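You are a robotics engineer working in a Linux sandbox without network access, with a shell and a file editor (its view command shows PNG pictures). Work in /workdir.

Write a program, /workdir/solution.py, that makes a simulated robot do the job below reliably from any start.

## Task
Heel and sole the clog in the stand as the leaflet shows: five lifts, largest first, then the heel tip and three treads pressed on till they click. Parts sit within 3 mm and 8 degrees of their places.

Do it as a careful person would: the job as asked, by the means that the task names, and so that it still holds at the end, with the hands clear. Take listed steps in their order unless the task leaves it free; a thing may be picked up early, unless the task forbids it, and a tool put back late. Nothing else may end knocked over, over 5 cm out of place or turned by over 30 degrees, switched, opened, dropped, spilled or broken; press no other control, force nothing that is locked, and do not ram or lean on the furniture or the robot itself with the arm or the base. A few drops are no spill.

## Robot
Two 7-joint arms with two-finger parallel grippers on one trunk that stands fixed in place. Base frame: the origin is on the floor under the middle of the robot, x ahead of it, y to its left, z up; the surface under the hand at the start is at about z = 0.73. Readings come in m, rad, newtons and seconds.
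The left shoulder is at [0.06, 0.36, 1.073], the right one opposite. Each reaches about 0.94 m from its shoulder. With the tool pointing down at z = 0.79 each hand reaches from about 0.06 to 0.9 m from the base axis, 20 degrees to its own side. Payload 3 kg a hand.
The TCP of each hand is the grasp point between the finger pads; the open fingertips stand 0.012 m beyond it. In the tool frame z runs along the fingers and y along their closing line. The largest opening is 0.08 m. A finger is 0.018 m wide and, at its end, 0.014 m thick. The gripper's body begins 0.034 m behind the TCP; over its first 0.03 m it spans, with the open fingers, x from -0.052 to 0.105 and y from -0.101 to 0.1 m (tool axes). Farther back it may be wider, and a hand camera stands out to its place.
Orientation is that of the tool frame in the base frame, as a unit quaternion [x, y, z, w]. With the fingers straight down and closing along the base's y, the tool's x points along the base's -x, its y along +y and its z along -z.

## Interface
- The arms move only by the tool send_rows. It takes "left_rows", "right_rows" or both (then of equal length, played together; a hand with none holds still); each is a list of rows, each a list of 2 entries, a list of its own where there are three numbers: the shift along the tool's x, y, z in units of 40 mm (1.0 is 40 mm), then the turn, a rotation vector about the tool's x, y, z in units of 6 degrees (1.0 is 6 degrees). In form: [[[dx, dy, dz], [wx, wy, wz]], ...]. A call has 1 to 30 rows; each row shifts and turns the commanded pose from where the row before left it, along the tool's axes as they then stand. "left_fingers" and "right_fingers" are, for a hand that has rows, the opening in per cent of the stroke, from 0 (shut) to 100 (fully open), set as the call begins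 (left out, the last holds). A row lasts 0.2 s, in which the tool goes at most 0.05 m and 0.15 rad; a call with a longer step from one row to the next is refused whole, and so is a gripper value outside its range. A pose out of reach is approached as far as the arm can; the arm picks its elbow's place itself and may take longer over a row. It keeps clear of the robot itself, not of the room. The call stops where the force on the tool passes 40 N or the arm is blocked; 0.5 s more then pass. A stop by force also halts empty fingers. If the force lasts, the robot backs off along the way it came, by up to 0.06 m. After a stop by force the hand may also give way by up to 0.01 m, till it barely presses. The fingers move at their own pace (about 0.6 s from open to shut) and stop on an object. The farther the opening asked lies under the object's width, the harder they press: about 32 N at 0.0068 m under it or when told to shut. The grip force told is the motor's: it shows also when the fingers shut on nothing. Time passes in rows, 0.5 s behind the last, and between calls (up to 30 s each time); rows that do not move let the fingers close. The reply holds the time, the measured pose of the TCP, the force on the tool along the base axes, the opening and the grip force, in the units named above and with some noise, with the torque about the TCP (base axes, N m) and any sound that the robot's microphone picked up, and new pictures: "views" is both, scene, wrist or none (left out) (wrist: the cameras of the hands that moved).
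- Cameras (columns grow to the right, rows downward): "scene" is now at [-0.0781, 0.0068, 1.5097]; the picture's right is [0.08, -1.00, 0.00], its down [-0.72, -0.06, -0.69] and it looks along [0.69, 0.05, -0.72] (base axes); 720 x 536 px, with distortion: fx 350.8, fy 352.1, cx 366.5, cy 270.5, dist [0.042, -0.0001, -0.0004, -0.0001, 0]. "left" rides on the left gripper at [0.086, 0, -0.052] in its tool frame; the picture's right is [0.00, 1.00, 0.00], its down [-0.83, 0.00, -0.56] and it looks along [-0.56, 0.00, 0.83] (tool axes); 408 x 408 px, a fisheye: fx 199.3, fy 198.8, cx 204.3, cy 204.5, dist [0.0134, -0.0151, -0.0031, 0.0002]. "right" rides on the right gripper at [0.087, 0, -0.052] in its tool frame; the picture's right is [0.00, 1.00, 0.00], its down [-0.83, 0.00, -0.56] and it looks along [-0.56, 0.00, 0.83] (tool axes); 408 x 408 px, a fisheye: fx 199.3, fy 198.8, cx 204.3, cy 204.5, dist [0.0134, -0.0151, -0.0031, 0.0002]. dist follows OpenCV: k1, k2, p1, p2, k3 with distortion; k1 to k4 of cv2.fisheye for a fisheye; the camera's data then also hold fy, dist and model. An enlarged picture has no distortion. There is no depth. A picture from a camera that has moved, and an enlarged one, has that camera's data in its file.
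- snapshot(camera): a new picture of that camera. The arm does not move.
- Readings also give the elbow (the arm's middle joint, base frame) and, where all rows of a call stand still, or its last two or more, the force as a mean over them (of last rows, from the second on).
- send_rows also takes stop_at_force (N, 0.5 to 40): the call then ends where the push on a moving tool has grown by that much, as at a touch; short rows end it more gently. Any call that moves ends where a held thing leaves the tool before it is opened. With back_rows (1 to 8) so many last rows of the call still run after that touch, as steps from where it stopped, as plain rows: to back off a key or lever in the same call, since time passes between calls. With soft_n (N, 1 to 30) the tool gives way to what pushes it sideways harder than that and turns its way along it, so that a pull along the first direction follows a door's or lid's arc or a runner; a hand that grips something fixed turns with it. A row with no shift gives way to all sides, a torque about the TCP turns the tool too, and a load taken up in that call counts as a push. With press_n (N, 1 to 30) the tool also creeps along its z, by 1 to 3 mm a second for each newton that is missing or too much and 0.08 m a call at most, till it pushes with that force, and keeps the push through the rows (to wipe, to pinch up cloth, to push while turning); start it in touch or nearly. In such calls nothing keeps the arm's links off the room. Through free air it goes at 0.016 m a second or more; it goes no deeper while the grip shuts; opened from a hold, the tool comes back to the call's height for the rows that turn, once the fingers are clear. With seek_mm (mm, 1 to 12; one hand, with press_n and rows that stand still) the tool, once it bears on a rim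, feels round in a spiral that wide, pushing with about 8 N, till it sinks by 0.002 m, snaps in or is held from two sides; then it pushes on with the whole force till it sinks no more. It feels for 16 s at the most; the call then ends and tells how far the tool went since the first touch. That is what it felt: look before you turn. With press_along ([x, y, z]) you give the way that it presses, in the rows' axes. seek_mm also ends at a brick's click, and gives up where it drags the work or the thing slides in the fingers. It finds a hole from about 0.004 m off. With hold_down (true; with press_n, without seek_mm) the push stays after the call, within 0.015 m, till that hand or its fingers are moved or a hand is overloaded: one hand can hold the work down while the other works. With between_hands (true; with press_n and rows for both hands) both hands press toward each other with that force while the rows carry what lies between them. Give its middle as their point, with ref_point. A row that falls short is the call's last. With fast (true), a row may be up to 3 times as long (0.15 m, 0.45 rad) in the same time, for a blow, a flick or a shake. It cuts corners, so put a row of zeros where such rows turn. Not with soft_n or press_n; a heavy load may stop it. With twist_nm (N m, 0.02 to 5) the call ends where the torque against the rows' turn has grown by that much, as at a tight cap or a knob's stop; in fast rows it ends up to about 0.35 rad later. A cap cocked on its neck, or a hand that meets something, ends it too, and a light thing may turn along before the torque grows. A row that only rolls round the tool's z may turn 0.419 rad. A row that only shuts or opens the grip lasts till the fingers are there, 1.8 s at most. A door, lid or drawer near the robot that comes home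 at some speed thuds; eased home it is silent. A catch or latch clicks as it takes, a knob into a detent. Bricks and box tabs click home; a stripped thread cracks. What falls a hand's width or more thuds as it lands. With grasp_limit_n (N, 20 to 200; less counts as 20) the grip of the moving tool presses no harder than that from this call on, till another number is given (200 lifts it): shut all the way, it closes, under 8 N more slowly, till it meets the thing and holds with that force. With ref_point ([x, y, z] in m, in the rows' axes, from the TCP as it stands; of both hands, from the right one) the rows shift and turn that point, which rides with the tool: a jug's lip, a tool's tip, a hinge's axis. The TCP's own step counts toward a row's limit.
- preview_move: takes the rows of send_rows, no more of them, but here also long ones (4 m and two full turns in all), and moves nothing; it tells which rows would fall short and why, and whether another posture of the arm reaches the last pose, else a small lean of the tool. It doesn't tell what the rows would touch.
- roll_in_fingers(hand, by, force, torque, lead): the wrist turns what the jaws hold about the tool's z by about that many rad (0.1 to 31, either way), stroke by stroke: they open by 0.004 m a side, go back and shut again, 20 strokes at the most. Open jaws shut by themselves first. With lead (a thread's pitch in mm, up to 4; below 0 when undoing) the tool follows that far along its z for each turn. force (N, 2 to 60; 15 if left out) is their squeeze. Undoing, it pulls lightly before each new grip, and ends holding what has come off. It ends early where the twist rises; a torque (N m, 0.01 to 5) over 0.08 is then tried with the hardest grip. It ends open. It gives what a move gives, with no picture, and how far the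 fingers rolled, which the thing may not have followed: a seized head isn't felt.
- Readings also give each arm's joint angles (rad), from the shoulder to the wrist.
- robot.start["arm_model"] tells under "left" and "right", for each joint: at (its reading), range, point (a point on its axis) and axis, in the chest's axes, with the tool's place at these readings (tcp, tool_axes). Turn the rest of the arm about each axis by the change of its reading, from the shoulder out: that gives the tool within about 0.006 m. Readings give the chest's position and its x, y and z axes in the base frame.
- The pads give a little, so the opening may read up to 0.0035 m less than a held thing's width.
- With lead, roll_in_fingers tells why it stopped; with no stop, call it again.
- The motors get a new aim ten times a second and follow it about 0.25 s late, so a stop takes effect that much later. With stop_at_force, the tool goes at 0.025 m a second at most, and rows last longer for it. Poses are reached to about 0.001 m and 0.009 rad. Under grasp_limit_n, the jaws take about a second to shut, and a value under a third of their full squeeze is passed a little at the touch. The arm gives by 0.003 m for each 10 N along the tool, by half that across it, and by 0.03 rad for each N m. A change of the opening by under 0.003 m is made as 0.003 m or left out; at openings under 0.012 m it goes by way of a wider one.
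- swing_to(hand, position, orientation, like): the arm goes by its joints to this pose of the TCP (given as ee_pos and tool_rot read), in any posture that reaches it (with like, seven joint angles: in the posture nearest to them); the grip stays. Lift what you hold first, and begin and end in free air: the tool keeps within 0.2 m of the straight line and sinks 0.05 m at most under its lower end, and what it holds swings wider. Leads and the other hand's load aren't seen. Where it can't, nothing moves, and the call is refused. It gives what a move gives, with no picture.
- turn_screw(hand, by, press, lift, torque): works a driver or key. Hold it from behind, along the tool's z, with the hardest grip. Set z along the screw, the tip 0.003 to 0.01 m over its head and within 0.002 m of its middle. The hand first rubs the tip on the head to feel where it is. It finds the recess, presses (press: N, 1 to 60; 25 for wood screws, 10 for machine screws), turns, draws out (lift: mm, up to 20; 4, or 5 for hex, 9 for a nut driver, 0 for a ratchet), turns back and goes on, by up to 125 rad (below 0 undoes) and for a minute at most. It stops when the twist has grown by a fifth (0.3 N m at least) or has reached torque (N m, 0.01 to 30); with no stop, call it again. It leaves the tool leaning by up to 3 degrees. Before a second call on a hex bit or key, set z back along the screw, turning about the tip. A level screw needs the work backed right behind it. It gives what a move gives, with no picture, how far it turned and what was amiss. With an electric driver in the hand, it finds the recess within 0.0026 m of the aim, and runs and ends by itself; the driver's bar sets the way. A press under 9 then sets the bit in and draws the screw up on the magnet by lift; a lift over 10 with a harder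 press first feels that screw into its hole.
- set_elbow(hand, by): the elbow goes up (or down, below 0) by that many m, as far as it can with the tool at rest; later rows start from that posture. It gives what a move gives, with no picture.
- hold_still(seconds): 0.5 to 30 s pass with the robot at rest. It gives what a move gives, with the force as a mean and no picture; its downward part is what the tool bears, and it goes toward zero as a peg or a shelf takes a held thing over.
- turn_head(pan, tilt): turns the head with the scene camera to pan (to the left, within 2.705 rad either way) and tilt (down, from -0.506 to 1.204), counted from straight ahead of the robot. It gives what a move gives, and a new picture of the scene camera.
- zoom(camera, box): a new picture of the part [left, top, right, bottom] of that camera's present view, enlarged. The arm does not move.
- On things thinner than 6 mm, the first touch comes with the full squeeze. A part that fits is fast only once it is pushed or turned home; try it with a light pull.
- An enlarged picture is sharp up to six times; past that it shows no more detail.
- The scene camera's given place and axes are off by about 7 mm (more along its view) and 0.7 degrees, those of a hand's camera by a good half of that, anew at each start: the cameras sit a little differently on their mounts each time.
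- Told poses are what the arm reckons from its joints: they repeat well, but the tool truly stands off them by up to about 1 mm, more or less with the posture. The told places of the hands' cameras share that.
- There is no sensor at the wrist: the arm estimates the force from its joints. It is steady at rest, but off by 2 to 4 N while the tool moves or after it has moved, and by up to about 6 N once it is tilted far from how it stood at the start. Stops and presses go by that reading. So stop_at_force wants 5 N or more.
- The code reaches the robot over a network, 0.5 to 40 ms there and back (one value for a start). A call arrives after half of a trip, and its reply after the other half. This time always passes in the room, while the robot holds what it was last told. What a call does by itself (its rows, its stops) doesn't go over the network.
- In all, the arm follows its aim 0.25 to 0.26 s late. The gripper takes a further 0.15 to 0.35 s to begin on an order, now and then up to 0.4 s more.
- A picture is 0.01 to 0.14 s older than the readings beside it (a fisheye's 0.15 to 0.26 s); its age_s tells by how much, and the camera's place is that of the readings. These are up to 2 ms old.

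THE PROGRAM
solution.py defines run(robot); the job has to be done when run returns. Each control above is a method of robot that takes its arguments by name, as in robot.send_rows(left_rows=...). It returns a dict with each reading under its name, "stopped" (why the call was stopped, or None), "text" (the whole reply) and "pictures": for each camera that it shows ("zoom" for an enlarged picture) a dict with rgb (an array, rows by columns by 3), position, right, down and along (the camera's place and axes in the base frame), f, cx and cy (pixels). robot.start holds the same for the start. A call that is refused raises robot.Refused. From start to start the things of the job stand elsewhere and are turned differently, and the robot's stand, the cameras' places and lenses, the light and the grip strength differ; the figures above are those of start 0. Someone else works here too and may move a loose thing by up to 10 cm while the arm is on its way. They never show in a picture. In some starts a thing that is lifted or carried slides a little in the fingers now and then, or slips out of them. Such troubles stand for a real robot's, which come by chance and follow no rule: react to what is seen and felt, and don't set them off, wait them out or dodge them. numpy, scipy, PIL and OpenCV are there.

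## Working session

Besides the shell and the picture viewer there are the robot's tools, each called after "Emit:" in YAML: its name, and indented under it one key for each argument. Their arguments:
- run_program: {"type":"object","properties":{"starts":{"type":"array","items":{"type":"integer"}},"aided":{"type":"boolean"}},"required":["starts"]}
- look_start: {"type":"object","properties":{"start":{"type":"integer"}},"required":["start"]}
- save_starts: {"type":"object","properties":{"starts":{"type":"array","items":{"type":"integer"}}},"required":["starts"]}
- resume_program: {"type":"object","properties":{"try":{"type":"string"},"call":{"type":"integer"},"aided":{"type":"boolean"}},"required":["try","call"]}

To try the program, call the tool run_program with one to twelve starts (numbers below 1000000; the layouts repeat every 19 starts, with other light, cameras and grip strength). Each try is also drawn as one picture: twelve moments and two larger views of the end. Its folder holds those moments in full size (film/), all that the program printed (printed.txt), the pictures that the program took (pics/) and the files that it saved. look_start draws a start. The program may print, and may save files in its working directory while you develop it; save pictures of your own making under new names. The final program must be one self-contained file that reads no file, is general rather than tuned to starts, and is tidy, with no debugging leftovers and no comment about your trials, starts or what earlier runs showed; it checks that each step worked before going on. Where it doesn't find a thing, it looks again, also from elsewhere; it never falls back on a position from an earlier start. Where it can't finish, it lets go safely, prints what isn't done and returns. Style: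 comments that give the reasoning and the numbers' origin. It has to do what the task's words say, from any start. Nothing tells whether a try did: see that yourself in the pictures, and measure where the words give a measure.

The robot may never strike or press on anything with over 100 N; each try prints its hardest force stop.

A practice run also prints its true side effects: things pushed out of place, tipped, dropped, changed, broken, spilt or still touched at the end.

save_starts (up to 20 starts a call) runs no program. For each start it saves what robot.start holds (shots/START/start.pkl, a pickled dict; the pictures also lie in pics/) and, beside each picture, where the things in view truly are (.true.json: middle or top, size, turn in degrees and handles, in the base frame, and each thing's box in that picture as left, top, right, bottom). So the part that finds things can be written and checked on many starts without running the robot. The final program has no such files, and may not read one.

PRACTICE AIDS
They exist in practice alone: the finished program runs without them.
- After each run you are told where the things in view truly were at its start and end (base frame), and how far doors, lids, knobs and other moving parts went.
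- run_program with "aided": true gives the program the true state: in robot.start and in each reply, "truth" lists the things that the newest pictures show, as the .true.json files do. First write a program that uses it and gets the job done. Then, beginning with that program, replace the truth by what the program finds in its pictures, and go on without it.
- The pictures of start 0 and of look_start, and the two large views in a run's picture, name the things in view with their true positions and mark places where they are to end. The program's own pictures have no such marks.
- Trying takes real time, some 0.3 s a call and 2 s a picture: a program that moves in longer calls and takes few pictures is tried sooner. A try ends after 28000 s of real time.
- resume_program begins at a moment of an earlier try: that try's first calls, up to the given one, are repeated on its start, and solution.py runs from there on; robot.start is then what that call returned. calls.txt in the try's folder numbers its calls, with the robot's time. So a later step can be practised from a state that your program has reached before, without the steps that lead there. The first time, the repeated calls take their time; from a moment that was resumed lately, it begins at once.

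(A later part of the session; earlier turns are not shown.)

```bash
cd /workdir && sed -n 800,1375p solution.py
```

```text
# ---------------------------------------------------------------------------------------------

ROW_MM, ROW_DEGREES, ROWS_PER_CALL = 40.0, 6.0, 30      # units and limit of send_rows
STILL = [[0.0, 0.0, 0.0], [0.0, 0.0, 0.0]]
LOWER_HALF = unit(box(*[np.linspace(-2.5, 2.5, 11)] * 2, (-1,)))        # of a ball


class Arm:
    """One arm with its hand camera. It keeps track of the pose that it has been commanded to."""

    def __init__(self, robot, side):
        self.robot, self.side = robot, side
        self.outward = 1 if side == "left" else -1
        self.reading = robot.start
        self.lens = robot.start["pictures"][side]
        self.aim = self.tool
        self.clicked = False                    # set when a click is heard while this arm moves
        self.told_mount = inverse(self.tool) @ camera_pose(self.lens)
        self.mount = self.told_mount
        shoulder = np.add(robot.start["chest position"], robot.start["arm_model"][side]["point"][0])
        self.shoulder = 1000 * shoulder

    @property
    def tool(self):
        matrix = np.eye(4)
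        matrix[:3, :3] = Rotation.from_quat(self.reading[self.side + "_tool_rot"]).as_matrix()
        matrix[:3, 3] = 1000 * np.array(self.reading[self.side + "_ee_pos"])
        return matrix

    @property
    def opening(self):
        return 1000 * self.reading[self.side + "_grip_width"]

    @property
    def joints(self):
        return list(self.reading[self.side + "_joint angles"])

    def wrist(self, tool):
        """Where the last joint but one is: 207 mm up the tool and 88 mm toward the shoulder."""
        along = tool[:3, 2]
        offset = self.shoulder - (tool[:3, 3] - 207 * along)
        return tool[:3, 3] - 207 * along + 88 * unit(offset - (offset @ along) * along)

    def stretch(self, tool):
        return np.linalg.norm(self.wrist(tool) - self.shoulder)

    def forearm(self, tool):
        """Points on the underside of the forearm, with the elbow up. It bulges on its inner side."""
        wrist, span = self.wrist(tool), self.stretch(tool)
        # Upper arm and forearm are 327 and 393 mm long; the forearm is cranked by 12 degrees.
        dip = 12 + np.degrees(np.arccos(min(1.0, (span ** 2 + 393 ** 2 - 327 ** 2) / (2 * span * 393))))
        ahead = apply(pose(0, 0, 0, *dip * unit(np.cross(UP, wrist - self.shoulder))), (wrist - self.shoulder) / span)
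        aside = self.outward * unit(np.cross(tool[:3, 2], ahead))
        return np.concatenate([wrist - back * ahead + out * aside + radius * LOWER_HALF for back, out, radius in (
            (0, -10, 55), (0, 30, 55), (0, 70, 55), (70, 80, 38), (130, 75, 38), (210, 15, 65), (290, 0, 62))])

    def twist(self, tool):
        """The last joint's angle, counted from the middle of its range of 164 degrees each way."""
        bearing = np.degrees(np.arctan2(*(tool[:3, 3] - self.shoulder)[1::-1]))
        return wrap(self.outward * (yaw_of(tool) - 180 - bearing) + 45)

    def reaches(self, tool):
        # preview_move puts the limit at a stretch of 720 mm.
        return self.stretch(tool) < 718 and abs(self.twist(tool)) < 150

    def rows_through(self, poses, step, turn):
        rows, here = [], self.aim
        for there in poses:
            shift, spin = np.split(difference(here, there), 2)
            count = int(np.ceil(max(np.linalg.norm(shift) / step, np.linalg.norm(spin) / turn, 1e-6)))
            for done in range(count):
                axes = pose(0, 0, 0, *spin * done / count)[:3, :3]
                rows.append([(shift @ axes / count / ROW_MM).tolist(), (spin / count / ROW_DEGREES).tolist()])
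            here = there
        return rows

    def previews_well(self, goal):
        """Whether the robot itself finds a pose in reach."""
        reply = self.robot.preview_move(**{self.side + "_rows": self.rows_through([goal], 1000, 120)})
        return "fall short" not in reply["text"]

    def send(self, rows, opening=None, **options):
        if opening is not None:
            options[self.side + "_fingers"] = float(np.clip(100 * opening / STROKE, 0, 100))
        self.reading = self.robot.send_rows(**{self.side + "_rows": rows}, **options)
        self.clicked |= "snap" in str(self.reading.get("heard"))
        return self.reading

    def move(self, *poses, step=40.0, **options):
        """Go through the poses and come to rest. False if a force or a lost load stopped the arm."""
        for _ in range(3):
            # Pictures are up to 0.26 s old, and the tool creeps for a second after its last row.
            rows = self.rows_through(poses, step, 7.5) + [STILL] * 4
            for first in range(0, len(rows), ROWS_PER_CALL):
                if self.send(rows[first:first + ROWS_PER_CALL], **options)["stopped"]:
                    self.aim = self.tool
                    return False
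            distance, angle = apart(poses[-1], self.tool)
            if distance < 4.0 and angle < 2.0:
                # Friction leaves the tool a little off its aim; leaning the reckoned aim toward
                # the reading keeps it from drifting without copying that noise.
                self.aim = poses[-1] @ pose(*0.25 * difference(poses[-1], self.tool))
                return True
            self.aim, poses = self.tool, poses[-1:]
        raise Trouble(f"the {self.side} arm falls short of its goal")

    def swing(self, goal, like):
        """Go to a pose by the joints, in the posture nearest to like. False if the arm was stopped."""
        try:
            self.reading = self.robot.swing_to(
                hand=self.side, position=(goal[:3, 3] / 1000).tolist(),
                orientation=Rotation.from_matrix(goal[:3, :3]).as_quat().tolist(), like=like)
        except self.robot.Refused:
            return False
        self.aim = self.tool
        return not self.reading["stopped"]

    def feel(self, goal, step):
        """Move by short rows until something is touched. True if nothing was."""
        # The force reading is off by up to 4 N in motion.
        return self.move(goal, step=step, stop_at_force=8.0)

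    def press(self, force, **options):
        """Push straight down for a while."""
        down = -self.tool[2, :3]
        self.send([STILL] * 10, press_n=force, press_along=down.tolist(), **options)
        self.aim = self.tool

    def press_till_click(self):
        # Push fits take up to 30 N.
        for force in (20, 30):
            if not self.clicked:
                self.press(force)

    def settle(self, target):
        """Work off what friction has left between the tool and the target."""
        for _ in range(3):
            error = difference(self.tool, target)
            if np.linalg.norm(error[:3]) < 0.4 and np.linalg.norm(error[3:]) < 0.5:
                break
            self.move(self.aim @ pose(*0.8 * error))

    def grip(self, opening):
        self.send([STILL] * 6, opening)

    def look(self):
        return View(self.robot.snapshot(camera=self.side)["pictures"][self.side], self)

    def look_at(self, points, margin=8.0):
        """An enlarged view of the points and margin mm round them."""
        camera = self.tool @ self.mount
        pixels = project(self.lens, camera, points)
        size = self.lens["rgb"].shape[0]
        margin *= self.lens["f"] / np.linalg.norm(np.mean(points, axis=0) - camera[:3, 3])
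        # Under a sixth of the picture shows no more detail; over two thirds it is too skewed.
        side = int(np.clip(np.ptp(pixels, axis=0).max() + 2 * margin, size / 6, size / 1.5))
        corner = np.clip((pixels.min(axis=0) + pixels.max(axis=0) - side) / 2, 0, size - side)
        left, top = corner.astype(int).tolist()
        reply = self.robot.zoom(camera=self.side, box=[left, top, left + side, top + side])
        return View(reply["pictures"]["zoom"], self)

    def turning_path(self, start, end):
        """Poses from start to end that take the last joint the way round that its range allows."""
        swing = self.outward * (self.twist(end) - self.twist(start))
        swing += wrap(yaw_of(end) - yaw_of(start) - swing)
        rest = difference(pose(yaw=swing) @ start, end)[3:]
        count = int(max(abs(swing) / 20, apart(start, end)[0] / 80)) + 1
        poses = []
        for share in np.arange(1, count + 1) / count:
            between = pose(yaw=share * swing) @ start @ pose(0, 0, 0, *share * rest)
            between[:3, 3] = (1 - share) * start[:3, 3] + share * end[:3, 3]
            poses.append(between)
        return poses




# ---------------------------------------------------------------------------------------------
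# The bench: where the mat, the clog and the parts are, and how high everything stands
# ---------------------------------------------------------------------------------------------

CELL = 2.5
GRID_X, GRID_Y = np.arange(150, 1150, CELL), np.arange(-850, 850, CELL)
GRID = plane_grid(np.eye(4), GRID_X, GRID_Y, TABLE_Z + MAT_THICK / 2)
GRID_SHAPE = (len(GRID_X), len(GRID_Y))
ROOMY, CLOSE, TIGHT = 10.0, 5.0, 2.5    # margins round the hand; things are placed to about 2 mm

LIKELY, SEEN, SURE = 0.3, 0.6, 0.8      # scores of a fit; the grain of wood or a shadow gets about 0.2
LYING = (10, 10, 1.0, 1, 1, 10)         # how far a part may lie off a guess: x, y, z and three turns
PROPPED = (10, 10, 10, 10, 10, 10)      # one that has fallen on something
LEVEL = (20, 20, 0.05, 0.02, 0.02, 5)   # and the mat


def disc(radius):
    return cv2.getStructuringElement(cv2.MORPH_ELLIPSE, (2 * int(round(radius / CELL)) + 1,) * 2)


def cells_of(points):
    cells = np.round((points - GRID[0])[:, :2] / CELL).astype(int)
    return np.clip(cells, 0, np.subtract(GRID_SHAPE, 1))


def distances(marked):
    """How far each cell of the grid is from the nearest marked one."""
    return CELL * cv2.distanceTransform((~marked).astype(np.uint8), cv2.DIST_L2, 5)


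def heights_of(solids):
    """The top of the highest of some (solid, pose) over each cell of the grid; 0 where none is."""
    heights = np.zeros(GRID_SHAPE, np.float32)
    for solid, where in solids:
        cells = cells_of(apply(where, solid.corners))
        window = tuple(slice(low, high + 1) for low, high in zip(cells.min(axis=0), cells.max(axis=0)))
        places = GRID.reshape(*GRID_SHAPE, 3)[window]
        tops = solid.top(where, places.reshape(-1, 3)[:, :2]).reshape(places.shape[:2])
        heights[window] = np.maximum(heights[window], tops)
    return heights


def on_grid(view):
    """A view's colours where it would see the bare bench."""
    return sample(view.lab, view.project(GRID).reshape(*GRID_SHAPE, 2))


@functools.cache
def edge_stands(part):
    """The ways in which a part can stand on its edge, upright or leaning, on the plane z = -15."""
    turns = [pose(yaw=heading) @ pose(about_y=tilt) @ spin @ pose(*-part.middle - THICK / 2 * UP)
             for tilt, end in ((68, 360), (90, 180)) for heading in range(0, end, 20) for spin in spins(0, 360, 20)]
    return [pose(z=-15 - apply(turn, part.solid.corners)[:, 2].min()) @ turn for turn in turns]


def mat_in(patch):
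    """The pose of the mat that is most inside a patch of the grid and least around it."""
    inner = tuple((2 * MAT.half[::-1] / CELL).astype(int))
    outer = tuple(((2 * MAT.half[::-1] + 80) / CELL).astype(int))
    best = (-np.inf, None)
    for yaw in range(-90, 90, 3):
        turn = cv2.getRotationMatrix2D((len(GRID_Y) / 2, len(GRID_X) / 2), -yaw, 1)
        turned = cv2.warpAffine(patch.astype(np.float32), turn, GRID_SHAPE[::-1])
        within, around = (cv2.boxFilter(turned, -1, size, normalize=False, borderType=cv2.BORDER_CONSTANT)
                          for size in (inner, outer))
        _, score, _, cell = cv2.minMaxLoc(3 * within - around)
        if score > best[0]:
            column, row = cv2.invertAffineTransform(turn) @ [*cell, 1]
            best = (score, pose(GRID_X[0] + row * CELL, GRID_Y[0] + column * CELL, TABLE_Z + MAT_THICK, yaw=yaw))
    return best[1]


def find_mat(view):
    """The teal mat in a view: (pose, agreement).

    A colour cast can make green cloth as teal as the mat. So several limits of colour are tried,
    and the mat's edges decide."""
    lab, seen = on_grid(view), view.sees(GRID).reshape(GRID_SHAPE)
    roughs = [mat_in(seen & (lab[..., 1] < red) & (lab[..., 2] < yellow))
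              for red, yellow in ((-2, -3), (-2, 2), (-2, 8), (2, 2), (-6, 8))]
    return max((fit(MAT, rough, [view], LEVEL, (), (40, 25, 12, 8), agreement_all_round) for rough in roughs), key=score_of)


class Relief:
    """How high things stand all over the bench, to keep the hand off them."""

    def __init__(self, heights):
        self.heights = heights
        self.grown = {margin: cv2.dilate(heights, disc(margin)) for margin in (ROOMY, CLOSE, TIGHT)}

    def depth(self, points, margin):
        """How far points would have to rise to be clear of all within margin of them."""
        return np.max(self.grown[margin][tuple(cells_of(points).T)] - points[:, 2])

    def clash(self, tool, opening, margin=CLOSE, shut_to=np.inf):
        """How far the hand would have to rise from this pose to be clear, also while it shuts."""
        gaps = [opening, *np.arange(opening, min(shut_to, opening), -20)[1:]]
        finger = np.concatenate([FINGER_POINTS + [0, gap / 2, 0] for gap in gaps])
        return max(0.0, self.depth(apply(tool, np.r_[finger, finger * [1, -1, 1]]), max(TIGHT, margin / 2)) + 1.0,
                   self.depth(apply(tool, HAND_POINTS), margin) + 3.0)

    def admits(self, arm, tool):
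        """Whether an arm reaches a pose with its forearm clear."""
        return arm.reaches(tool) and self.depth(arm.forearm(tool), ROOMY) < -4


class Bench:
    """All that is known of the bench."""

    def __init__(self):
        self.mat = self.clog = self.sample = None
        self.mounted = []
        self.spots = []                         # where something lies: {part: (pose, score)} each
        self.bare = np.zeros(GRID_SHAPE, bool)  # cells seen to bear nothing, or only a part
        self.pale = np.zeros(GRID_SHAPE, int)   # views that show a cell pale, less those that show it bare

    @property
    def unmounted(self):
        return [part for part in PARTS if part not in self.mounted]

    @property
    def loose(self):
        """The likeliest way to share the spots among the parts: {part: pose}."""
        parts = self.unmounted
        scores = np.array([[spot.get(part, (None, 0.0))[1] for part in parts] for spot in self.spots])
        pairs = zip(*linear_sum_assignment(scores.reshape(len(self.spots), len(parts)), maximize=True))
        return {parts[column]: self.spots[row][parts[column]][0] for row, column in pairs
                if scores[row, column] > LIKELY}

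    def ground(self, points):
        return self.mat[2, 3] - MAT_THICK * (MAT.beyond(self.mat, points) > 0)

    def rest(self, part, where, surface=None, nudge=0.0):
        """How a part lies at this place and heading, on the bare ground or on a map of heights.
< truncated lines 312-344 >
...he mat's edges, the finished clog, the bare ground and the parts."""
        roughs = [self.mat] + [find_mat(view)[0] for view in overviews]
        self.mat, _ = max((fit(MAT, at_height(rough, self.clog[2, 3]), views, LEVEL, self.blockers(), (25, 12, 6, 3, 2))
                           for rough in roughs), key=score_of)
        self.find_sample(overviews, views)
        self.spots = []
        for view in views:
            self.note_bare(view)
        self.find_parts(views, self.mat[:3, 3], np.inf)

    def guesses(self, shape, views):
        """Likely poses of a clog on the mat, best first: lying along it, then turned any way."""
        along = [pose(yaw=yaw_of(self.mat) + side + off) for side in (90, -90) for off in range(-9, 10, 3)]
        for turns in (along, spins(0, 360, 3)):
            hits = [search([view], [shape], pose(*tile), 30, turns, 3.0)[0]
                    for tile in plane_grid(self.mat, np.arange(-120, 121, 60), np.arange(-300, 301, 60))
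                    for view in views if view.sees(tile[None])[0]]
            yield [where for _, _, where in sorted(hits, key=lambda hit: -hit[0])]

    def find_clog(self, arm, views):
        """Find the clog in the first of an arm's views, and calibrate its camera on all of them."""
        uncalibrated, known = arm.mount, [] if self.clog is None else [self.clog]
        for guesses in itertools.chain([known], self.guesses(CLOG, views[:1])):
            for self.clog in guesses[:5]:
                self.clog, score = calibrate(arm, views, self.clog, self.stacked())
                if score > SEEN:
                    return True
                arm.mount = uncalibrated
        return False

    def find_sample(self, overviews, views):
        """Find the finished clog. If that fails, it remains as ground that was never seen bare."""
        self.sample = None
        for guesses in self.guesses(SAMPLE, overviews):
            guesses = [guess for guess in guesses if apart(guess, self.clog)[0] > 90][:20]
            fits = [fit(SAMPLE, guess, self.best_views(views, guess[:3, 3] + 50 * UP, 5),
                        (10, 10, 0.3, 0.2, 0.2, 5), self.blockers(), (6, 4, 2.5)) for guess in guesses]
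            where, score = max(fits, key=lambda result: result[1])
            if score > 0.55:
                self.sample = where
                return

    def best_views(self, views, place, count):
        """The views that show a place largest, most from above and least hidden."""
        ring = circle(place + 5 * UP, 35, np.arange(0, 360, 30))[0]
        blockers = self.blockers()
        worth = [view.sees(ring, blockers).mean() ** 2 * view.scale(place) * unit(view.eye - place)[2] ** 2
                 for view in views]
        return [views[index] for index in np.argsort(worth)[::-1][:count] if worth[index] > 0.08]

    def likely_poses(self, part, view, near, radius):
        """Where a part may lie in the plane of near. A tread looks much the same either way round."""
        hits = search([view], [part], near, radius, spins(0, 360, 10), 1.5, self.blockers())
        turned = next(hit for hit in hits if apart(hit[2], hits[0][2])[1] > 150)
        return [where for score, _, where in (hits[0], turned) if score > hits[0][0] - 0.15]

    def match(self, part, views, near, radius):
        """The best fit of a part lying on the ground within radius of a pose: (pose, score)."""
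        guesses = []
        # A part that is about to tip over the mat's edge may lie flat or not.
        for where, nudge in itertools.product(self.likely_poses(part, views[0], near, radius), (-4, 4)):
            sight = views[0].eye - where[:3, 3]
            rise = self.rest(part, where, nudge=nudge)[2, 3] - where[2, 3]
            guess = self.rest(part, pose(*sight * rise / sight[2]) @ where, nudge=nudge)
            if all(apart(guess, other)[1] > 2 for other in guesses):
                guesses.append(guess)
        return max((fit_part(part, guess, views, LYING, self.blockers()) for guess in guesses), key=score_of)

    def match_propped(self, part, view, near):
        """The best fit, in a close view, of a part that lies at any slope and either way up."""
        slopes = [tilt * pose(yaw=yaw)[:3, 0] for tilt, step in ((0, 360), (15, 60), (30, 45)) for yaw in range(0, 360, step)]
        guesses = [where for slope in slopes for where in self.likely_poses(part, view, pose(*near[:3, 3], *slope), 15)]
        guesses.append(near @ TURN_OVER if near[2, 2] < 0 else near)
        fits, blockers = [], self.blockers()
        for side in (np.eye(4),) if part.is_lift else (np.eye(4), TURN_OVER):
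            rough = sorted((fit(part, guess @ side, [view], PROPPED, blockers) for guess in guesses), key=score_of)
            for (where, _), reaches in itertools.product(rough[-3:], ((1.2, 0.8, 0.8), (2.5, 1.5, 1.2, 0.8))):
                where, score = fit_part(part, where, [view], PROPPED, blockers, reaches=reaches)
                # Set nearer or farther, the next size of lift looks much the same.
                off = abs(apply(where, THICK / 2 * UP)[2] - apply(near, THICK / 2 * UP)[2])
                fits.append((where, score - 0.05 - 0.015 * max(0.0, off - 4)))
        return max(fits, key=score_of)

    def match_on_edge(self, part, views, frames, reach, count):
        """Fits of a part that stands 15 mm below one of the frames. It takes two views to tell."""
        blockers, hits = self.blockers(), []
        for frame in frames:
            if len(best := self.best_views(views, frame[:3, 3], 4)) > 1:
                hits += [(score * contrast(part, where, best, blockers), where, best) for score, _, where
                         in search(best, [part], frame, reach, edge_stands(part), 2.0, blockers)[:6]]
        fits = []
        for _, where, best in sorted(hits, key=lambda hit: -hit[0])[:count]:
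            where, _ = fit(part, where, best, PROPPED, blockers, (5.0, 3.0, 2.0, 1.2))
            # Views from different postures of the arm agree only to about 1 mm.
            scores = [fit_part(part, where, [view], [0.5] * 6, blockers, (1.2, 0.8))[1] for view in best]
            fits.append((where, np.mean(sorted(scores)[-3:])))
        return fits

    def identify(self, views, near, radius):
        """How well each part fits what lies at a place: {part: (pose, score)}."""
        if is_steep(near):
            frames = [pose(*near[:3, 3] - down * UP) for down in (-3, 2, 7, 12, 17)]
            return {part: max(self.match_on_edge(part, views, frames, radius, 20), key=score_of, default=(near, 0.0))
                    for part in self.unmounted}
        fits = {part: self.match(part, views, near, radius) for part in self.unmounted}
        if views[0].enlarged and max(map(score_of, fits.values())) < SURE:
            fits = {part: max(fits[part], self.match_propped(part, views[0], near), key=score_of) for part in fits}
        return fits

    def likely_places(self, parts, views, frames, reach, turns):
        """Where one of the parts may lie within reach of one of the frames, best first."""
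        blockers, leaflet, hits = self.blockers(), self.leaflet(), []
        for frame in frames:
            for view in self.best_views(views, frame[:3, 3], 2):
                found = search([view], parts, frame, reach, turns, 2.0, blockers)
                hits += [(score * contrast(part, where, [view], blockers), where)
                         for score, part, where in found[:len(parts) + 3]
                         if score > 0.35 and not leaflet[tuple(cells_of(where[None, :3, 3])[0])]]
        return [where for _, where in sorted(hits, key=lambda hit: -hit[0])]

    def find_parts(self, views, centre, radius):
        """Search the ground within radius of centre, and note the spots where a part may lie."""
        views = [view.brightened() for view in views]
        frames = [pose(*place[:2], self.ground(place[None])[0]) for place in
                  plane_grid(self.mat, np.arange(-330, 271, 60), np.arange(-540, 541, 60))]
        # Parts that hang over the mat's edge slope by 7 to 23 degrees.
        frames += [self.mat @ pose(*place, *14 * along) for place, along in zip(MAT.rim[::7], MAT.tangents[::7])]
        frames = [frame for frame in frames if np.linalg.norm(frame[:2, 3] - centre[:2]) < radius]
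        places = []
        for where in self.likely_places(self.unmounted, views, frames, 30, spins(0, 360, 15)):
            if len(places) < len(self.unmounted) + 5 and all(apart(where, other)[0] > 25 for other in places):
                places.append(where)
        for where in places:
            if best := self.best_views(views, where[:3, 3], 3):
                self.forget(where)
                self.spots.append(self.identify(best, where, 12))

    def find_fallen(self, part, views, centre, radius):
        """Note the spots where a part may lie on top of something: a clog, the stand, another part."""
        ground, surface = self.ground(GRID).reshape(GRID_SHAPE), self.surface(without=part)
        near_things = (cv2.dilate(surface, disc(22)) > 0)[::6, ::6]
        places = GRID.reshape(*GRID_SHAPE, 3)[::6, ::6][near_things]
        frames = [self.rest(part, pose(*place), np.maximum(ground, surface)) for place in places
                  if np.linalg.norm(place[:2] - centre[:2]) < radius]
        views, fits = [view.brightened() for view in views], []
        for guess in self.likely_places([part], views, [frame for frame in frames if tilt_of(frame) < 45], 12, spins(0, 360, 15))[:60]:
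            if best := self.best_views(views, guess[:3, 3], 3):
                where, score = fit_part(part, guess, best, PROPPED, self.blockers())
                if apart(guess, where)[0] < 25:
                    fits.append((where, score))
        self.note_fallen(part, fits)

    def find_on_edge(self, part, views, centre, radius):
        """Note the spots where a part may stand on its edge, on the ground or on something low."""
        heights = np.maximum(self.ground(GRID).reshape(GRID_SHAPE), self.surface(without=part))
        frames = []
        for place in plane_grid(self.mat, np.arange(-200, 201, 40), np.arange(-440, 441, 40)):
            if np.linalg.norm(place[:2] - centre[:2]) < radius:
                around = heights[tuple(cells_of(place + plane_grid(np.eye(4), *[range(-20, 21, 5)] * 2)).T)]
                levels = np.unique(np.round((around - place[2]) / 5) * 5)
                frames += [pose(*place + (level + 15) * UP) for level in levels[levels < 60]]
        fits = self.match_on_edge(part, [view.brightened() for view in views], frames, 20, 60)
        # So little shows of such a part that even poor fits deserve a close look.
        self.note_fallen(part, [(where, LIKELY + score) for where, score in fits if is_steep(where)])

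    def note_fallen(self, part, fits):
        """Note the best few fits, but none that is merely the outline of another part."""
        taken = [(where, 14) for other, where in self.loose.items() if other is not part]
        taken += [(self.clog @ other.seat, 7) for other in self.mounted]
        noted = []
        for where, score in sorted(fits, key=score_of, reverse=True):
            if len(noted) < 4 and all(apart(where, other)[0] > gap for other, gap in taken + noted):
                noted.append((where, 14))
                self.spots.append({part: (where, score)})

    def forget(self, where):
        """Strike out what was thought to lie at this place."""
        self.spots = [spot for spot in self.spots if apart(max(spot.values(), key=score_of)[0], where)[0] > 20]

    def confirm(self, fits):
        """Note what has been seen at a spot from close by. This outweighs every guess from afar."""
        part = max(fits, key=lambda candidate: score_of(fits[candidate]))
        where, best = fits[part]
        self.forget(where)
        # Where two parts fit about as well, the other spots decide.
        self.spots.append({rival: (lying, 2 + score) for rival, (lying, score) in fits.items()
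                           if score > max(SEEN, best - 0.06)})
        self.bare |= cv2.dilate(heights_of([(part.solid, where)]), disc(8)) > 0

    # -- what stands in the hand's way ---------------------------------------------------------

    def note_bare(self, view):
        """Note where a view shows the colour of the mat or the table that belongs there."""
        lab = on_grid(view).reshape(-1, 3)
        hue = lab[:, 1:] / (lab[:, :1] + 16)                # the same in light and shade
        beyond, seen = MAT.beyond(self.mat, GRID), view.sees(GRID)
        seen[seen] = ~hidden(view.eye, GRID[seen], view.blockers + self.blockers())
        in_front = GRID[:, 0] < self.mat[0, 3]
        samples = [hue[seen & (beyond < -5)], hue[seen & in_front & (beyond > 5) & (beyond < 150)]]
        if min(map(len, samples)) < 500:
            return
        mat, table = (np.median(colours, axis=0) for colours in samples)
        odd = np.linalg.norm(hue - np.where(beyond[:, None] < 0, mat, table), axis=1) / np.linalg.norm(mat - table)
        bare = seen & (odd < 0.45)
        # The brown pictures on the leaflet are islands.
        patches = cv2.connectedComponents(bare.reshape(GRID_SHAPE).astype(np.uint8))[1]
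        bare = np.isin(patches, np.unique(patches.ravel()[bare & (in_front | (beyond < 12))]))
        self.bare |= bare
        self.pale += (seen & ~in_front & (beyond > 5) & (np.linalg.norm(hue, axis=1) < 0.2)).reshape(GRID_SHAPE)
        self.pale -= bare

    def leaflet(self):
        """The cells from the foot of the leaflet on: the only pale, wide thing behind the mat."""
        pale = cv2.morphologyEx((self.pale > 0).astype(np.uint8), cv2.MORPH_OPEN, np.ones((2, 40)))
        return np.maximum.accumulate(pale, axis=0) > 0

    def relief(self, without=None):
        unknown = ~self.bare & (cv2.dilate(self.surface(), disc(8)) == 0)
        unknown = cv2.morphologyEx(unknown.astype(np.uint8), cv2.MORPH_OPEN, disc(5)) > 0
        # The leaflet leans back at 63 degrees and is 265 mm high; nothing else reaches 90 mm.
        leaflet = self.leaflet()
        heights = self.ground(GRID).reshape(GRID_SHAPE) + np.where(
            leaflet, np.minimum(2.0 * CELL * leaflet.cumsum(axis=0) + 10, 275), 90 * unknown)
        return Relief(np.maximum(heights, self.surface(without)).astype(np.float32))

    def free_places(self, start):
        """Level places with room for the hand all round, by the length of the way from start to the clog."""
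        raised = self.relief().heights - self.ground(GRID).reshape(GRID_SHAPE)
        mat_edge = abs(MAT.beyond(self.mat, GRID)).reshape(GRID_SHAPE) < CELL
        free = (distances((raised > 1) | mat_edge) > 62) & (distances(raised > 30) > 125)
        places = GRID.reshape(*GRID_SHAPE, 3)[::8, ::8][free[::8, ::8]]
        places[:, 2] = self.ground(places)
        return places[np.argsort(sum(np.linalg.norm(places - end, axis=1) for end in (start, self.clog[:3, 3])))]
```

```bash
cd /workdir && sed -n 1375,1700p solution.py
```

```text
        return places[np.argsort(sum(np.linalg.norm(places - end, axis=1) for end in (start, self.clog[:3, 3])))]


# ---------------------------------------------------------------------------------------------
# The job
# ---------------------------------------------------------------------------------------------

TRAVEL_Z = TABLE_Z + 160            # a carried part then clears the finished heel by 40 mm
TIP_GAP = 2.5                       # the fingertips stay this far above a part's underside
RELEASE = 8.0                       # the fingers open by this much to let go
EMPTY = 25.0                        # jaws that shut to less hold no part: squeezed, a tread is 27 mm
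MEETING = (400, 0, TABLE_Z + 300)   # where the two hands meet, clear of clogs and leaflet
APPROACH = 22.0                     # from this far off, the fingers close in on a part
OBLIQUE, DETOUR = 15, 30            # costs of a grip that isn't square, and of having to grip anew


def raised(matrix, by):
    return pose(z=by) @ matrix


def short_of(where, stance, by):
    """A tool pose on the straight way to a stance on a part's face or edge."""
    if is_steep(stance):
        return where @ stance @ pose(z=-by)
    return where @ pose(z=-by * np.sign(stance[2, 2])) @ stance


def upside_down(grip):
    return grip[2, 2] > 0


def holds(steep):
    """How the pads can lie on a part's rim, seen from a tool that points at its underside.

    Each is (cost, half the length of rim that they bear on, the tool's pose)."""
    if steep:
        for lean, aside in itertools.product((60, 75, 90, 105, -60, -75, -90, -105), (0, -4, 4)):
            yield abs(aside), 9.0, pose(z=aside - THICK / 2, about_y=lean) @ pose(z=-3)
        return
    for lean in (0, 10, -10, 20, -20, 30, 40, 50):
        # Only the lowest 4 mm of a pad bear well on a part; when it leans, that is one of its corners.
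        pad = apply(pose(about_y=lean), filled((-9, 9), (0, 0), (0, FINGER_TIP), (0.5, 1, 0.5)))
        lowest = pad[:, 2].max()
        bearing = pad[pad[:, 2] > lowest - 4, 0]
        middle = (bearing.min() + bearing.max()) / 2
        yield 0.6 * abs(lean), np.ptp(bearing) / 2, pose(-middle, 0, -lowest - TIP_GAP, about_y=lean)


@functools.cache
def grips(part, steep=False):
    """Ways to take a part: (cost, whether square, the tool's pose in its frame, width between the jaws).

    Only square grips will do to mount it. Where there is no room for one, any grip that friction
    holds will do to bring it into the open."""
    ways = [(2 * index, hand_down(x, 0, 0, yaw)) for index, (x, yaw) in enumerate(part.grips)]
    ways += [(OBLIQUE + abs(aside), hand_down(*part.centroid, yaw) @ pose(x=aside))
             for yaw in range(0, 360, 5) for aside in (0, -5, 5, -10, 10)]
    result = []
    for (extra, half, hold), (cost, frame) in itertools.product(holds(steep), ways):
        rim, outward = apply(inverse(frame), part.rim), part.outward @ frame[:3, :3]
        between = np.flatnonzero(abs(rim[:, 0]) < half)
        touched = between[[rim[between, 1].argmin(), rim[between, 1].argmax()]]
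        # Where the edge of a pad bears on a slanting side, it tends to squeeze the part out.
        slant = np.max(np.degrees(np.arcsin(abs(outward[touched, 0]))) * (abs(rim[touched, 0]) > half - 1.6))
        # Contacts that do not face each other turn it.
        (x, y, _), (other_x, other_y, _) = rim[touched]
        skew = np.degrees(np.arctan(abs((x - other_x) / (y - other_y))))
        if slant < 22:
            square = cost < OBLIQUE
            result.append((cost + extra + (slant + skew / 4) * (not square), square,
                           frame @ pose(y=(y + other_y) / 2) @ hold, np.ptp(rim[abs(rim[:, 0]) < 11, 1])))
    return result


def is_square(part, grip):
    return not upside_down(grip) and any(
        abs(wrap(yaw_of(grip) - yaw)) < 6 and np.hypot(grip[0, 3] - x, grip[1, 3]) < 8 for x, yaw in part.grips)


def beside(tool):
    """The pose from which the camera sees, past the held part, the posts that it is to go on."""
    return at_height(pose(*-45 * unit(tool[:3, 0] * [1, 1, 0])) @ tool, TRAVEL_Z)


class Cobbler:
    """Works through the job with one arm at a time."""

    def __init__(self, robot):
        self.robot = robot
        self.arms = [Arm(robot, "left"), Arm(robot, "right")]
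        self.arm = self.arms[0]                 # the one at work; the other is parked
        self.bench = Bench()
        self.grip = None                        # the tool's pose in the frame of the part it holds
        self.surveyed = False
        self.disturbed = None                   # where something went wrong, till it is looked at
        self.tried = []                         # tool poses in which the present part was gone for

    # -- getting about -------------------------------------------------------------------------

    def go(self, *poses):
        if not self.arm.move(*poses):
            raise Trouble(self.arm.reading["stopped"])

    def rise(self):
        if self.arm.aim[2, 3] < TRAVEL_Z - 2:
            self.go(at_height(self.arm.aim, TRAVEL_Z))

    def travel(self, goal):
        self.rise()
        # Where the upper arm passes upright, joints 1 and 3 can wind up against each other till
        # one is at its limit. In that same posture they unwind with the tool nearly at rest.
        arm = self.arm
        if abs(arm.joints[2]) > 1.3:
            upright = at_height(arm.aim, TRAVEL_Z + 30)
            upright[:2, 3] = arm.shoulder[:2] + 455 * unit((arm.aim[:3, 3] - arm.shoulder)[:2])
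            self.cross(upright)
            first, _, third, elbow, _, wrist, last = arm.joints
            arm.swing(upright, [first + third, 0.0, 0.0, elbow, 0.0, wrist, last])
        self.cross(goal)

    def cross(self, goal):
        """Cross over to a pose. The hand draws back to turn if it lacks the room or the reach."""
        arm, relief = self.arm, self.bench.clog is not None and self.bench.relief()
        for back in (pose(x=-distance) for distance in (0, 80, 160)):
            route = [back @ arm.aim] + arm.turning_path(back @ arm.aim, back @ goal) + [goal]
            if not relief or all(relief.clash(tool, STROKE) == 0 and arm.stretch(tool) < 712 for tool in route[1:-2]):
                break
        self.go(*route)

    def park(self):
        """Draw the hand back in front of its shoulder, out of the other's way and of the head's view."""
        self.travel(hand_down(380, 480 * self.arm.outward, TABLE_Z + 270, 180))

    def use(self, arm):
        if arm is not self.arm:
            self.park()
            self.arm = arm

    def overlook(self, place, z=TRAVEL_Z, heading=None):
        """Bring a hand camera as nearly over a place as can be. False if none gets there."""
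        relief, blockers, options = self.bench.relief(), self.bench.blockers(), []
        ring = circle(place + THICK * UP, 25, np.arange(0, 360, 30))[0]
        for arm, yaw, back, lean in itertools.product(self.arms, range(0, 360, 30), (80, 40, 0), (0, 20)):
            tool = hand_down(*place[:2], z, yaw) @ pose(x=-back, about_y=lean)
            turn = arm.twist(tool) - arm.twist(arm.aim) if heading is None else 5 * wrap(yaw - heading)
            cost = abs(turn) / 10 - back / 2 + lean + arm.stretch(tool) / 8 + 15 * (arm is not self.arm)
            if arm.reaches(tool) and arm.stretch(tool) < 712:
                veiled = heading is None and hidden((tool @ arm.mount)[:3, 3], ring, blockers).mean()
                options.append((cost + 150 * veiled, arm, tool))
        for _, arm, tool in sorted(options, key=lambda option: option[0]):
            if relief.clash(tool, STROKE, ROOMY) == 0:
                self.use(arm)
                self.travel(tool)
                return True
        return False

    # -- looking -------------------------------------------------------------------------------

    def find_mat(self):
        for pan, tilt in ((0.0, 0.8), (0.5, 0.8), (-0.5, 0.8), (0.0, 0.5), (0.0, 1.1)):
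            mat, score = find_mat(View(self.robot.turn_head(pan=pan, tilt=tilt)["pictures"]["scene"]))
            if score > 0.35:                    # a rectangle that is not the mat gets about 0.25
                return mat
        raise Trouble("the mat is not to be seen")

    def tour(self, arm, shift):
        """Views of an arm's half of the mat: an overview, two from the front, two from behind the clog."""
        self.use(arm)
        views = []
        for x, y, z, yaw in ((-60, 60, 1040, 180), (-150, 130, 950, 180), (-150, 360, 950, 180),
                             (-10, 360, 950, 0), (-10, 110, 950, 0)):
            tool = self.bench.mat @ hand_down(x + shift, arm.outward * (y + shift), z - self.bench.mat[2, 3], yaw)
            while arm.stretch(tool) > 695:
                tool = pose(*5 * unit((arm.shoulder - tool[:3, 3]) * [1, 1, 0])) @ tool
            if arm.reaches(tool):
                self.travel(tool)
                views.append(arm.look())
        find_pads(arm, views)
        return views

    def survey(self, shift):
        """Calibrate both hand cameras and find everything afresh. Returns the views."""
        bench = self.bench
        if bench.mat is None:
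            bench.mat = self.find_mat()
        right, left = (self.tour(arm, shift) for arm in self.arms[::-1])
        if not (bench.find_clog(self.arms[0], left) or bench.find_clog(self.arms[1], right)):
            bench.mat = bench.clog = None
            return []
        for arm, views in ((self.arms[1], right), (self.arms[0], left)):
            bench.clog, _ = calibrate(arm, views, bench.clog, bench.stacked())
        bench.chart(left[:1] + right[:1], left + right)
        self.surveyed = True
        return left + right

    def all_round(self, place, z):
        """Bring a hand camera to four sides of a place, with a pause at each."""
        for heading in (180, 270, 0, 90):
            if self.overlook(place + 80 * pose(yaw=heading)[:3, 0], z, heading):
                yield

    def look_round(self, place):
        """Look at the bench round a place. Returns the views."""
        views = []
        for _ in self.all_round(place, TRAVEL_Z + 60):
            views.append(self.arm.look())
            self.bench.note_bare(views[-1])
        self.bench.find_parts(views, place, 190)
        return views

    def searches(self, part):
        """Search ever more widely for a part, with a pause after each search."""
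        bench = self.bench
        place, self.disturbed = self.disturbed, None
        if self.surveyed and place is None and part in bench.loose:
            place = bench.loose[part][:3, 3]
            yield
        if self.surveyed and place is not None:
            yield from self.search_in(self.look_round(place), part, place, 190)
        for shift in (0, 40, -40):
            if views := self.survey(shift):
                yield from self.search_in(views, part, bench.mat[:3, 3], np.inf)

    def search_in(self, views, part, centre, radius):
        """Parts that lie flat are already noted; the rarer ways to lie take longer to find."""
        yield
        for find in (self.bench.find_fallen, self.bench.find_on_edge):
            find(part, views, centre, radius)
            yield

    def inspect(self, near):
        """See from close by what lies at a place. Returns how well each part fits it."""
        bench, fits, views = self.bench, {}, []
        window = apply(near, box((-38, 38), (-38, 38), (THICK / 2,)))
        from_all_round = (self.arm.look_at(window, 5) for _ in self.all_round(near[:3, 3], TRAVEL_Z))
        if is_steep(near):
            views = list(from_all_round)
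        elif self.overlook(near[:3, 3]):
            views = [self.arm.look_at(window, 0)]
        if views:
            fits = bench.identify(views, near, 12)
        for part, (where, score) in fits.items():
            # One view tells only to 5 mm how high a part lies that has fallen on something.
            if self.tried and score > SEEN and apply(where, part.solid.corners)[:, 2].max() > bench.mat[2, 3] + THICK + 2:
                views += from_all_round
                fits[part] = fit(part, where, views, PROPPED, bench.blockers(), (5.0, 3.0, 2.0, 1.2))[0], score
        bench.forget(near)
        if any(score > SEEN for _, score in fits.values()):
            bench.confirm(fits)
        return fits

    def locate(self, part):
        """The pose of a loose part, as just seen from close by."""
        bench = self.bench
        for _ in self.searches(part):
            for _ in range(8):
                if part in bench.loose:
                    fits = self.inspect(bench.loose[part])
                    if part in fits and bench.loose.get(part) is fits[part][0]:
                        return bench.loose[part]
        raise NotFound("it is not to be seen")

    def find_posts(self, part):
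        """Measure anew where the clog is, as this arm sees it in this posture, round a part's posts."""
        bench, arm = self.bench, self.arm
        window = box(part.seat[0, 3] + np.array([-32, 32]), (-36, 36), (part.seat[2, 3], PIN_TOP))
        view = arm.look_at(apply(bench.clog, window), 0)
        blockers = bench.stacked() + [(part.solid, view.tool @ inverse(self.grip), 2.0)]
        clog, score = max((fit(CLOG, bench.clog, [view], (2, 2, 0.4, 0.1, 0.1, 0.5), blockers, reaches)
                           for reaches in ((3.0, 2.0, 1.2, 0.8), (8.0, 5.0, 3.0, 2.0, 1.2, 0.8))), key=score_of)
        self.surveyed = score > 0.5
        if self.surveyed:
            bench.clog = clog
        return self.surveyed

    def measure_grip(self, part, widely=True):
        """See how the part really sits in the fingers. False if that is not clear."""
        arm = self.arm
        view = arm.look_at(apply(arm.tool @ inverse(self.grip), part.solid.corners), 9)
        if arm.opening < EMPTY:
            raise Trouble("it is not in the fingers")
        grip, score = fit_held(part, view, self.grip, widely)
        if score > SEEN:
            self.grip = grip
        return score > SEEN

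    # -- picking up and setting down -----------------------------------------------------------

    def seating(self, arm, part, grip, width, relief):
        """The tool's pose for letting go of a part on the clog; None if this grip won't do."""
        tool = self.bench.clog @ part.seat @ grip
        if tilt_of(tool) > 14 or not is_square(part, grip) or not (arm.reaches(tool) and arm.reaches(beside(tool))):
            return None
        # The palm meets the pins before the first lifts are down. They slide the rest of the way.
        rise = relief.clash(tool, width + RELEASE)
        return raised(tool, rise) if rise <= (PIN_TOP - THICK - part.seat[2, 3] if part.is_lift else 2.5) else None

    def plans(self, part, where):
        """The grasps that have room, best first: (cost, arm, grip, opening, shift along the jaws).

        With the jaws wider, the hand can stand to one side; they then draw the part to their middle."""
        relief = self.bench.relief(without=part)
        side = TURN_OVER if where[2, 2] < 0 else np.eye(4)
        ways = [(cost + DETOUR * (not square), square, side @ grip, width)
                for cost, square, grip, width in grips(part, is_steep(where))]
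        if is_steep(where):                     # then the hand has to come from above, not at its face
            ways = [(cost + tilt_of(where @ grip), square, grip, width)
                    for cost, square, grip, width in ways if (where @ grip)[2, 2] < -0.8]
        untried = sorted(((cost + abs(aside) / 2 + extra, *way, aside, margin) for cost, *way in ways
                          for aside in (0, -8, 8, -16, 16) for margin, extra in ((ROOMY, 0), (CLOSE, 12), (TIGHT, 70))),
                         key=lambda way: way[0])
        found = []
        for cost, square, grip, width, aside, margin in untried:
            # The cost of a way can only grow when it is tried, so no later one beats these.
            found.sort(key=lambda plan: plan[0])
            while found and found[0][0] <= cost:
                yield found.pop(0)
            stance, opening = grip @ pose(y=aside), width + 2 * abs(aside) + (11 if margin == ROOMY else 7)
            tool = where @ stance
            if opening > STROKE or not (arms := [arm for arm in self.arms if relief.admits(arm, tool)]):
                continue
            # About half the part's thickness must stay between the pads.
            if (rise := relief.clash(tool, opening, margin, width)) > 3.0 \
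                    or relief.clash(short_of(where, stance, APPROACH), opening, min(margin, CLOSE)) > 0:
                continue
            repeats = sum(np.all(np.less(apart(tool, earlier), (12, 25))) for earlier in self.tried)
```

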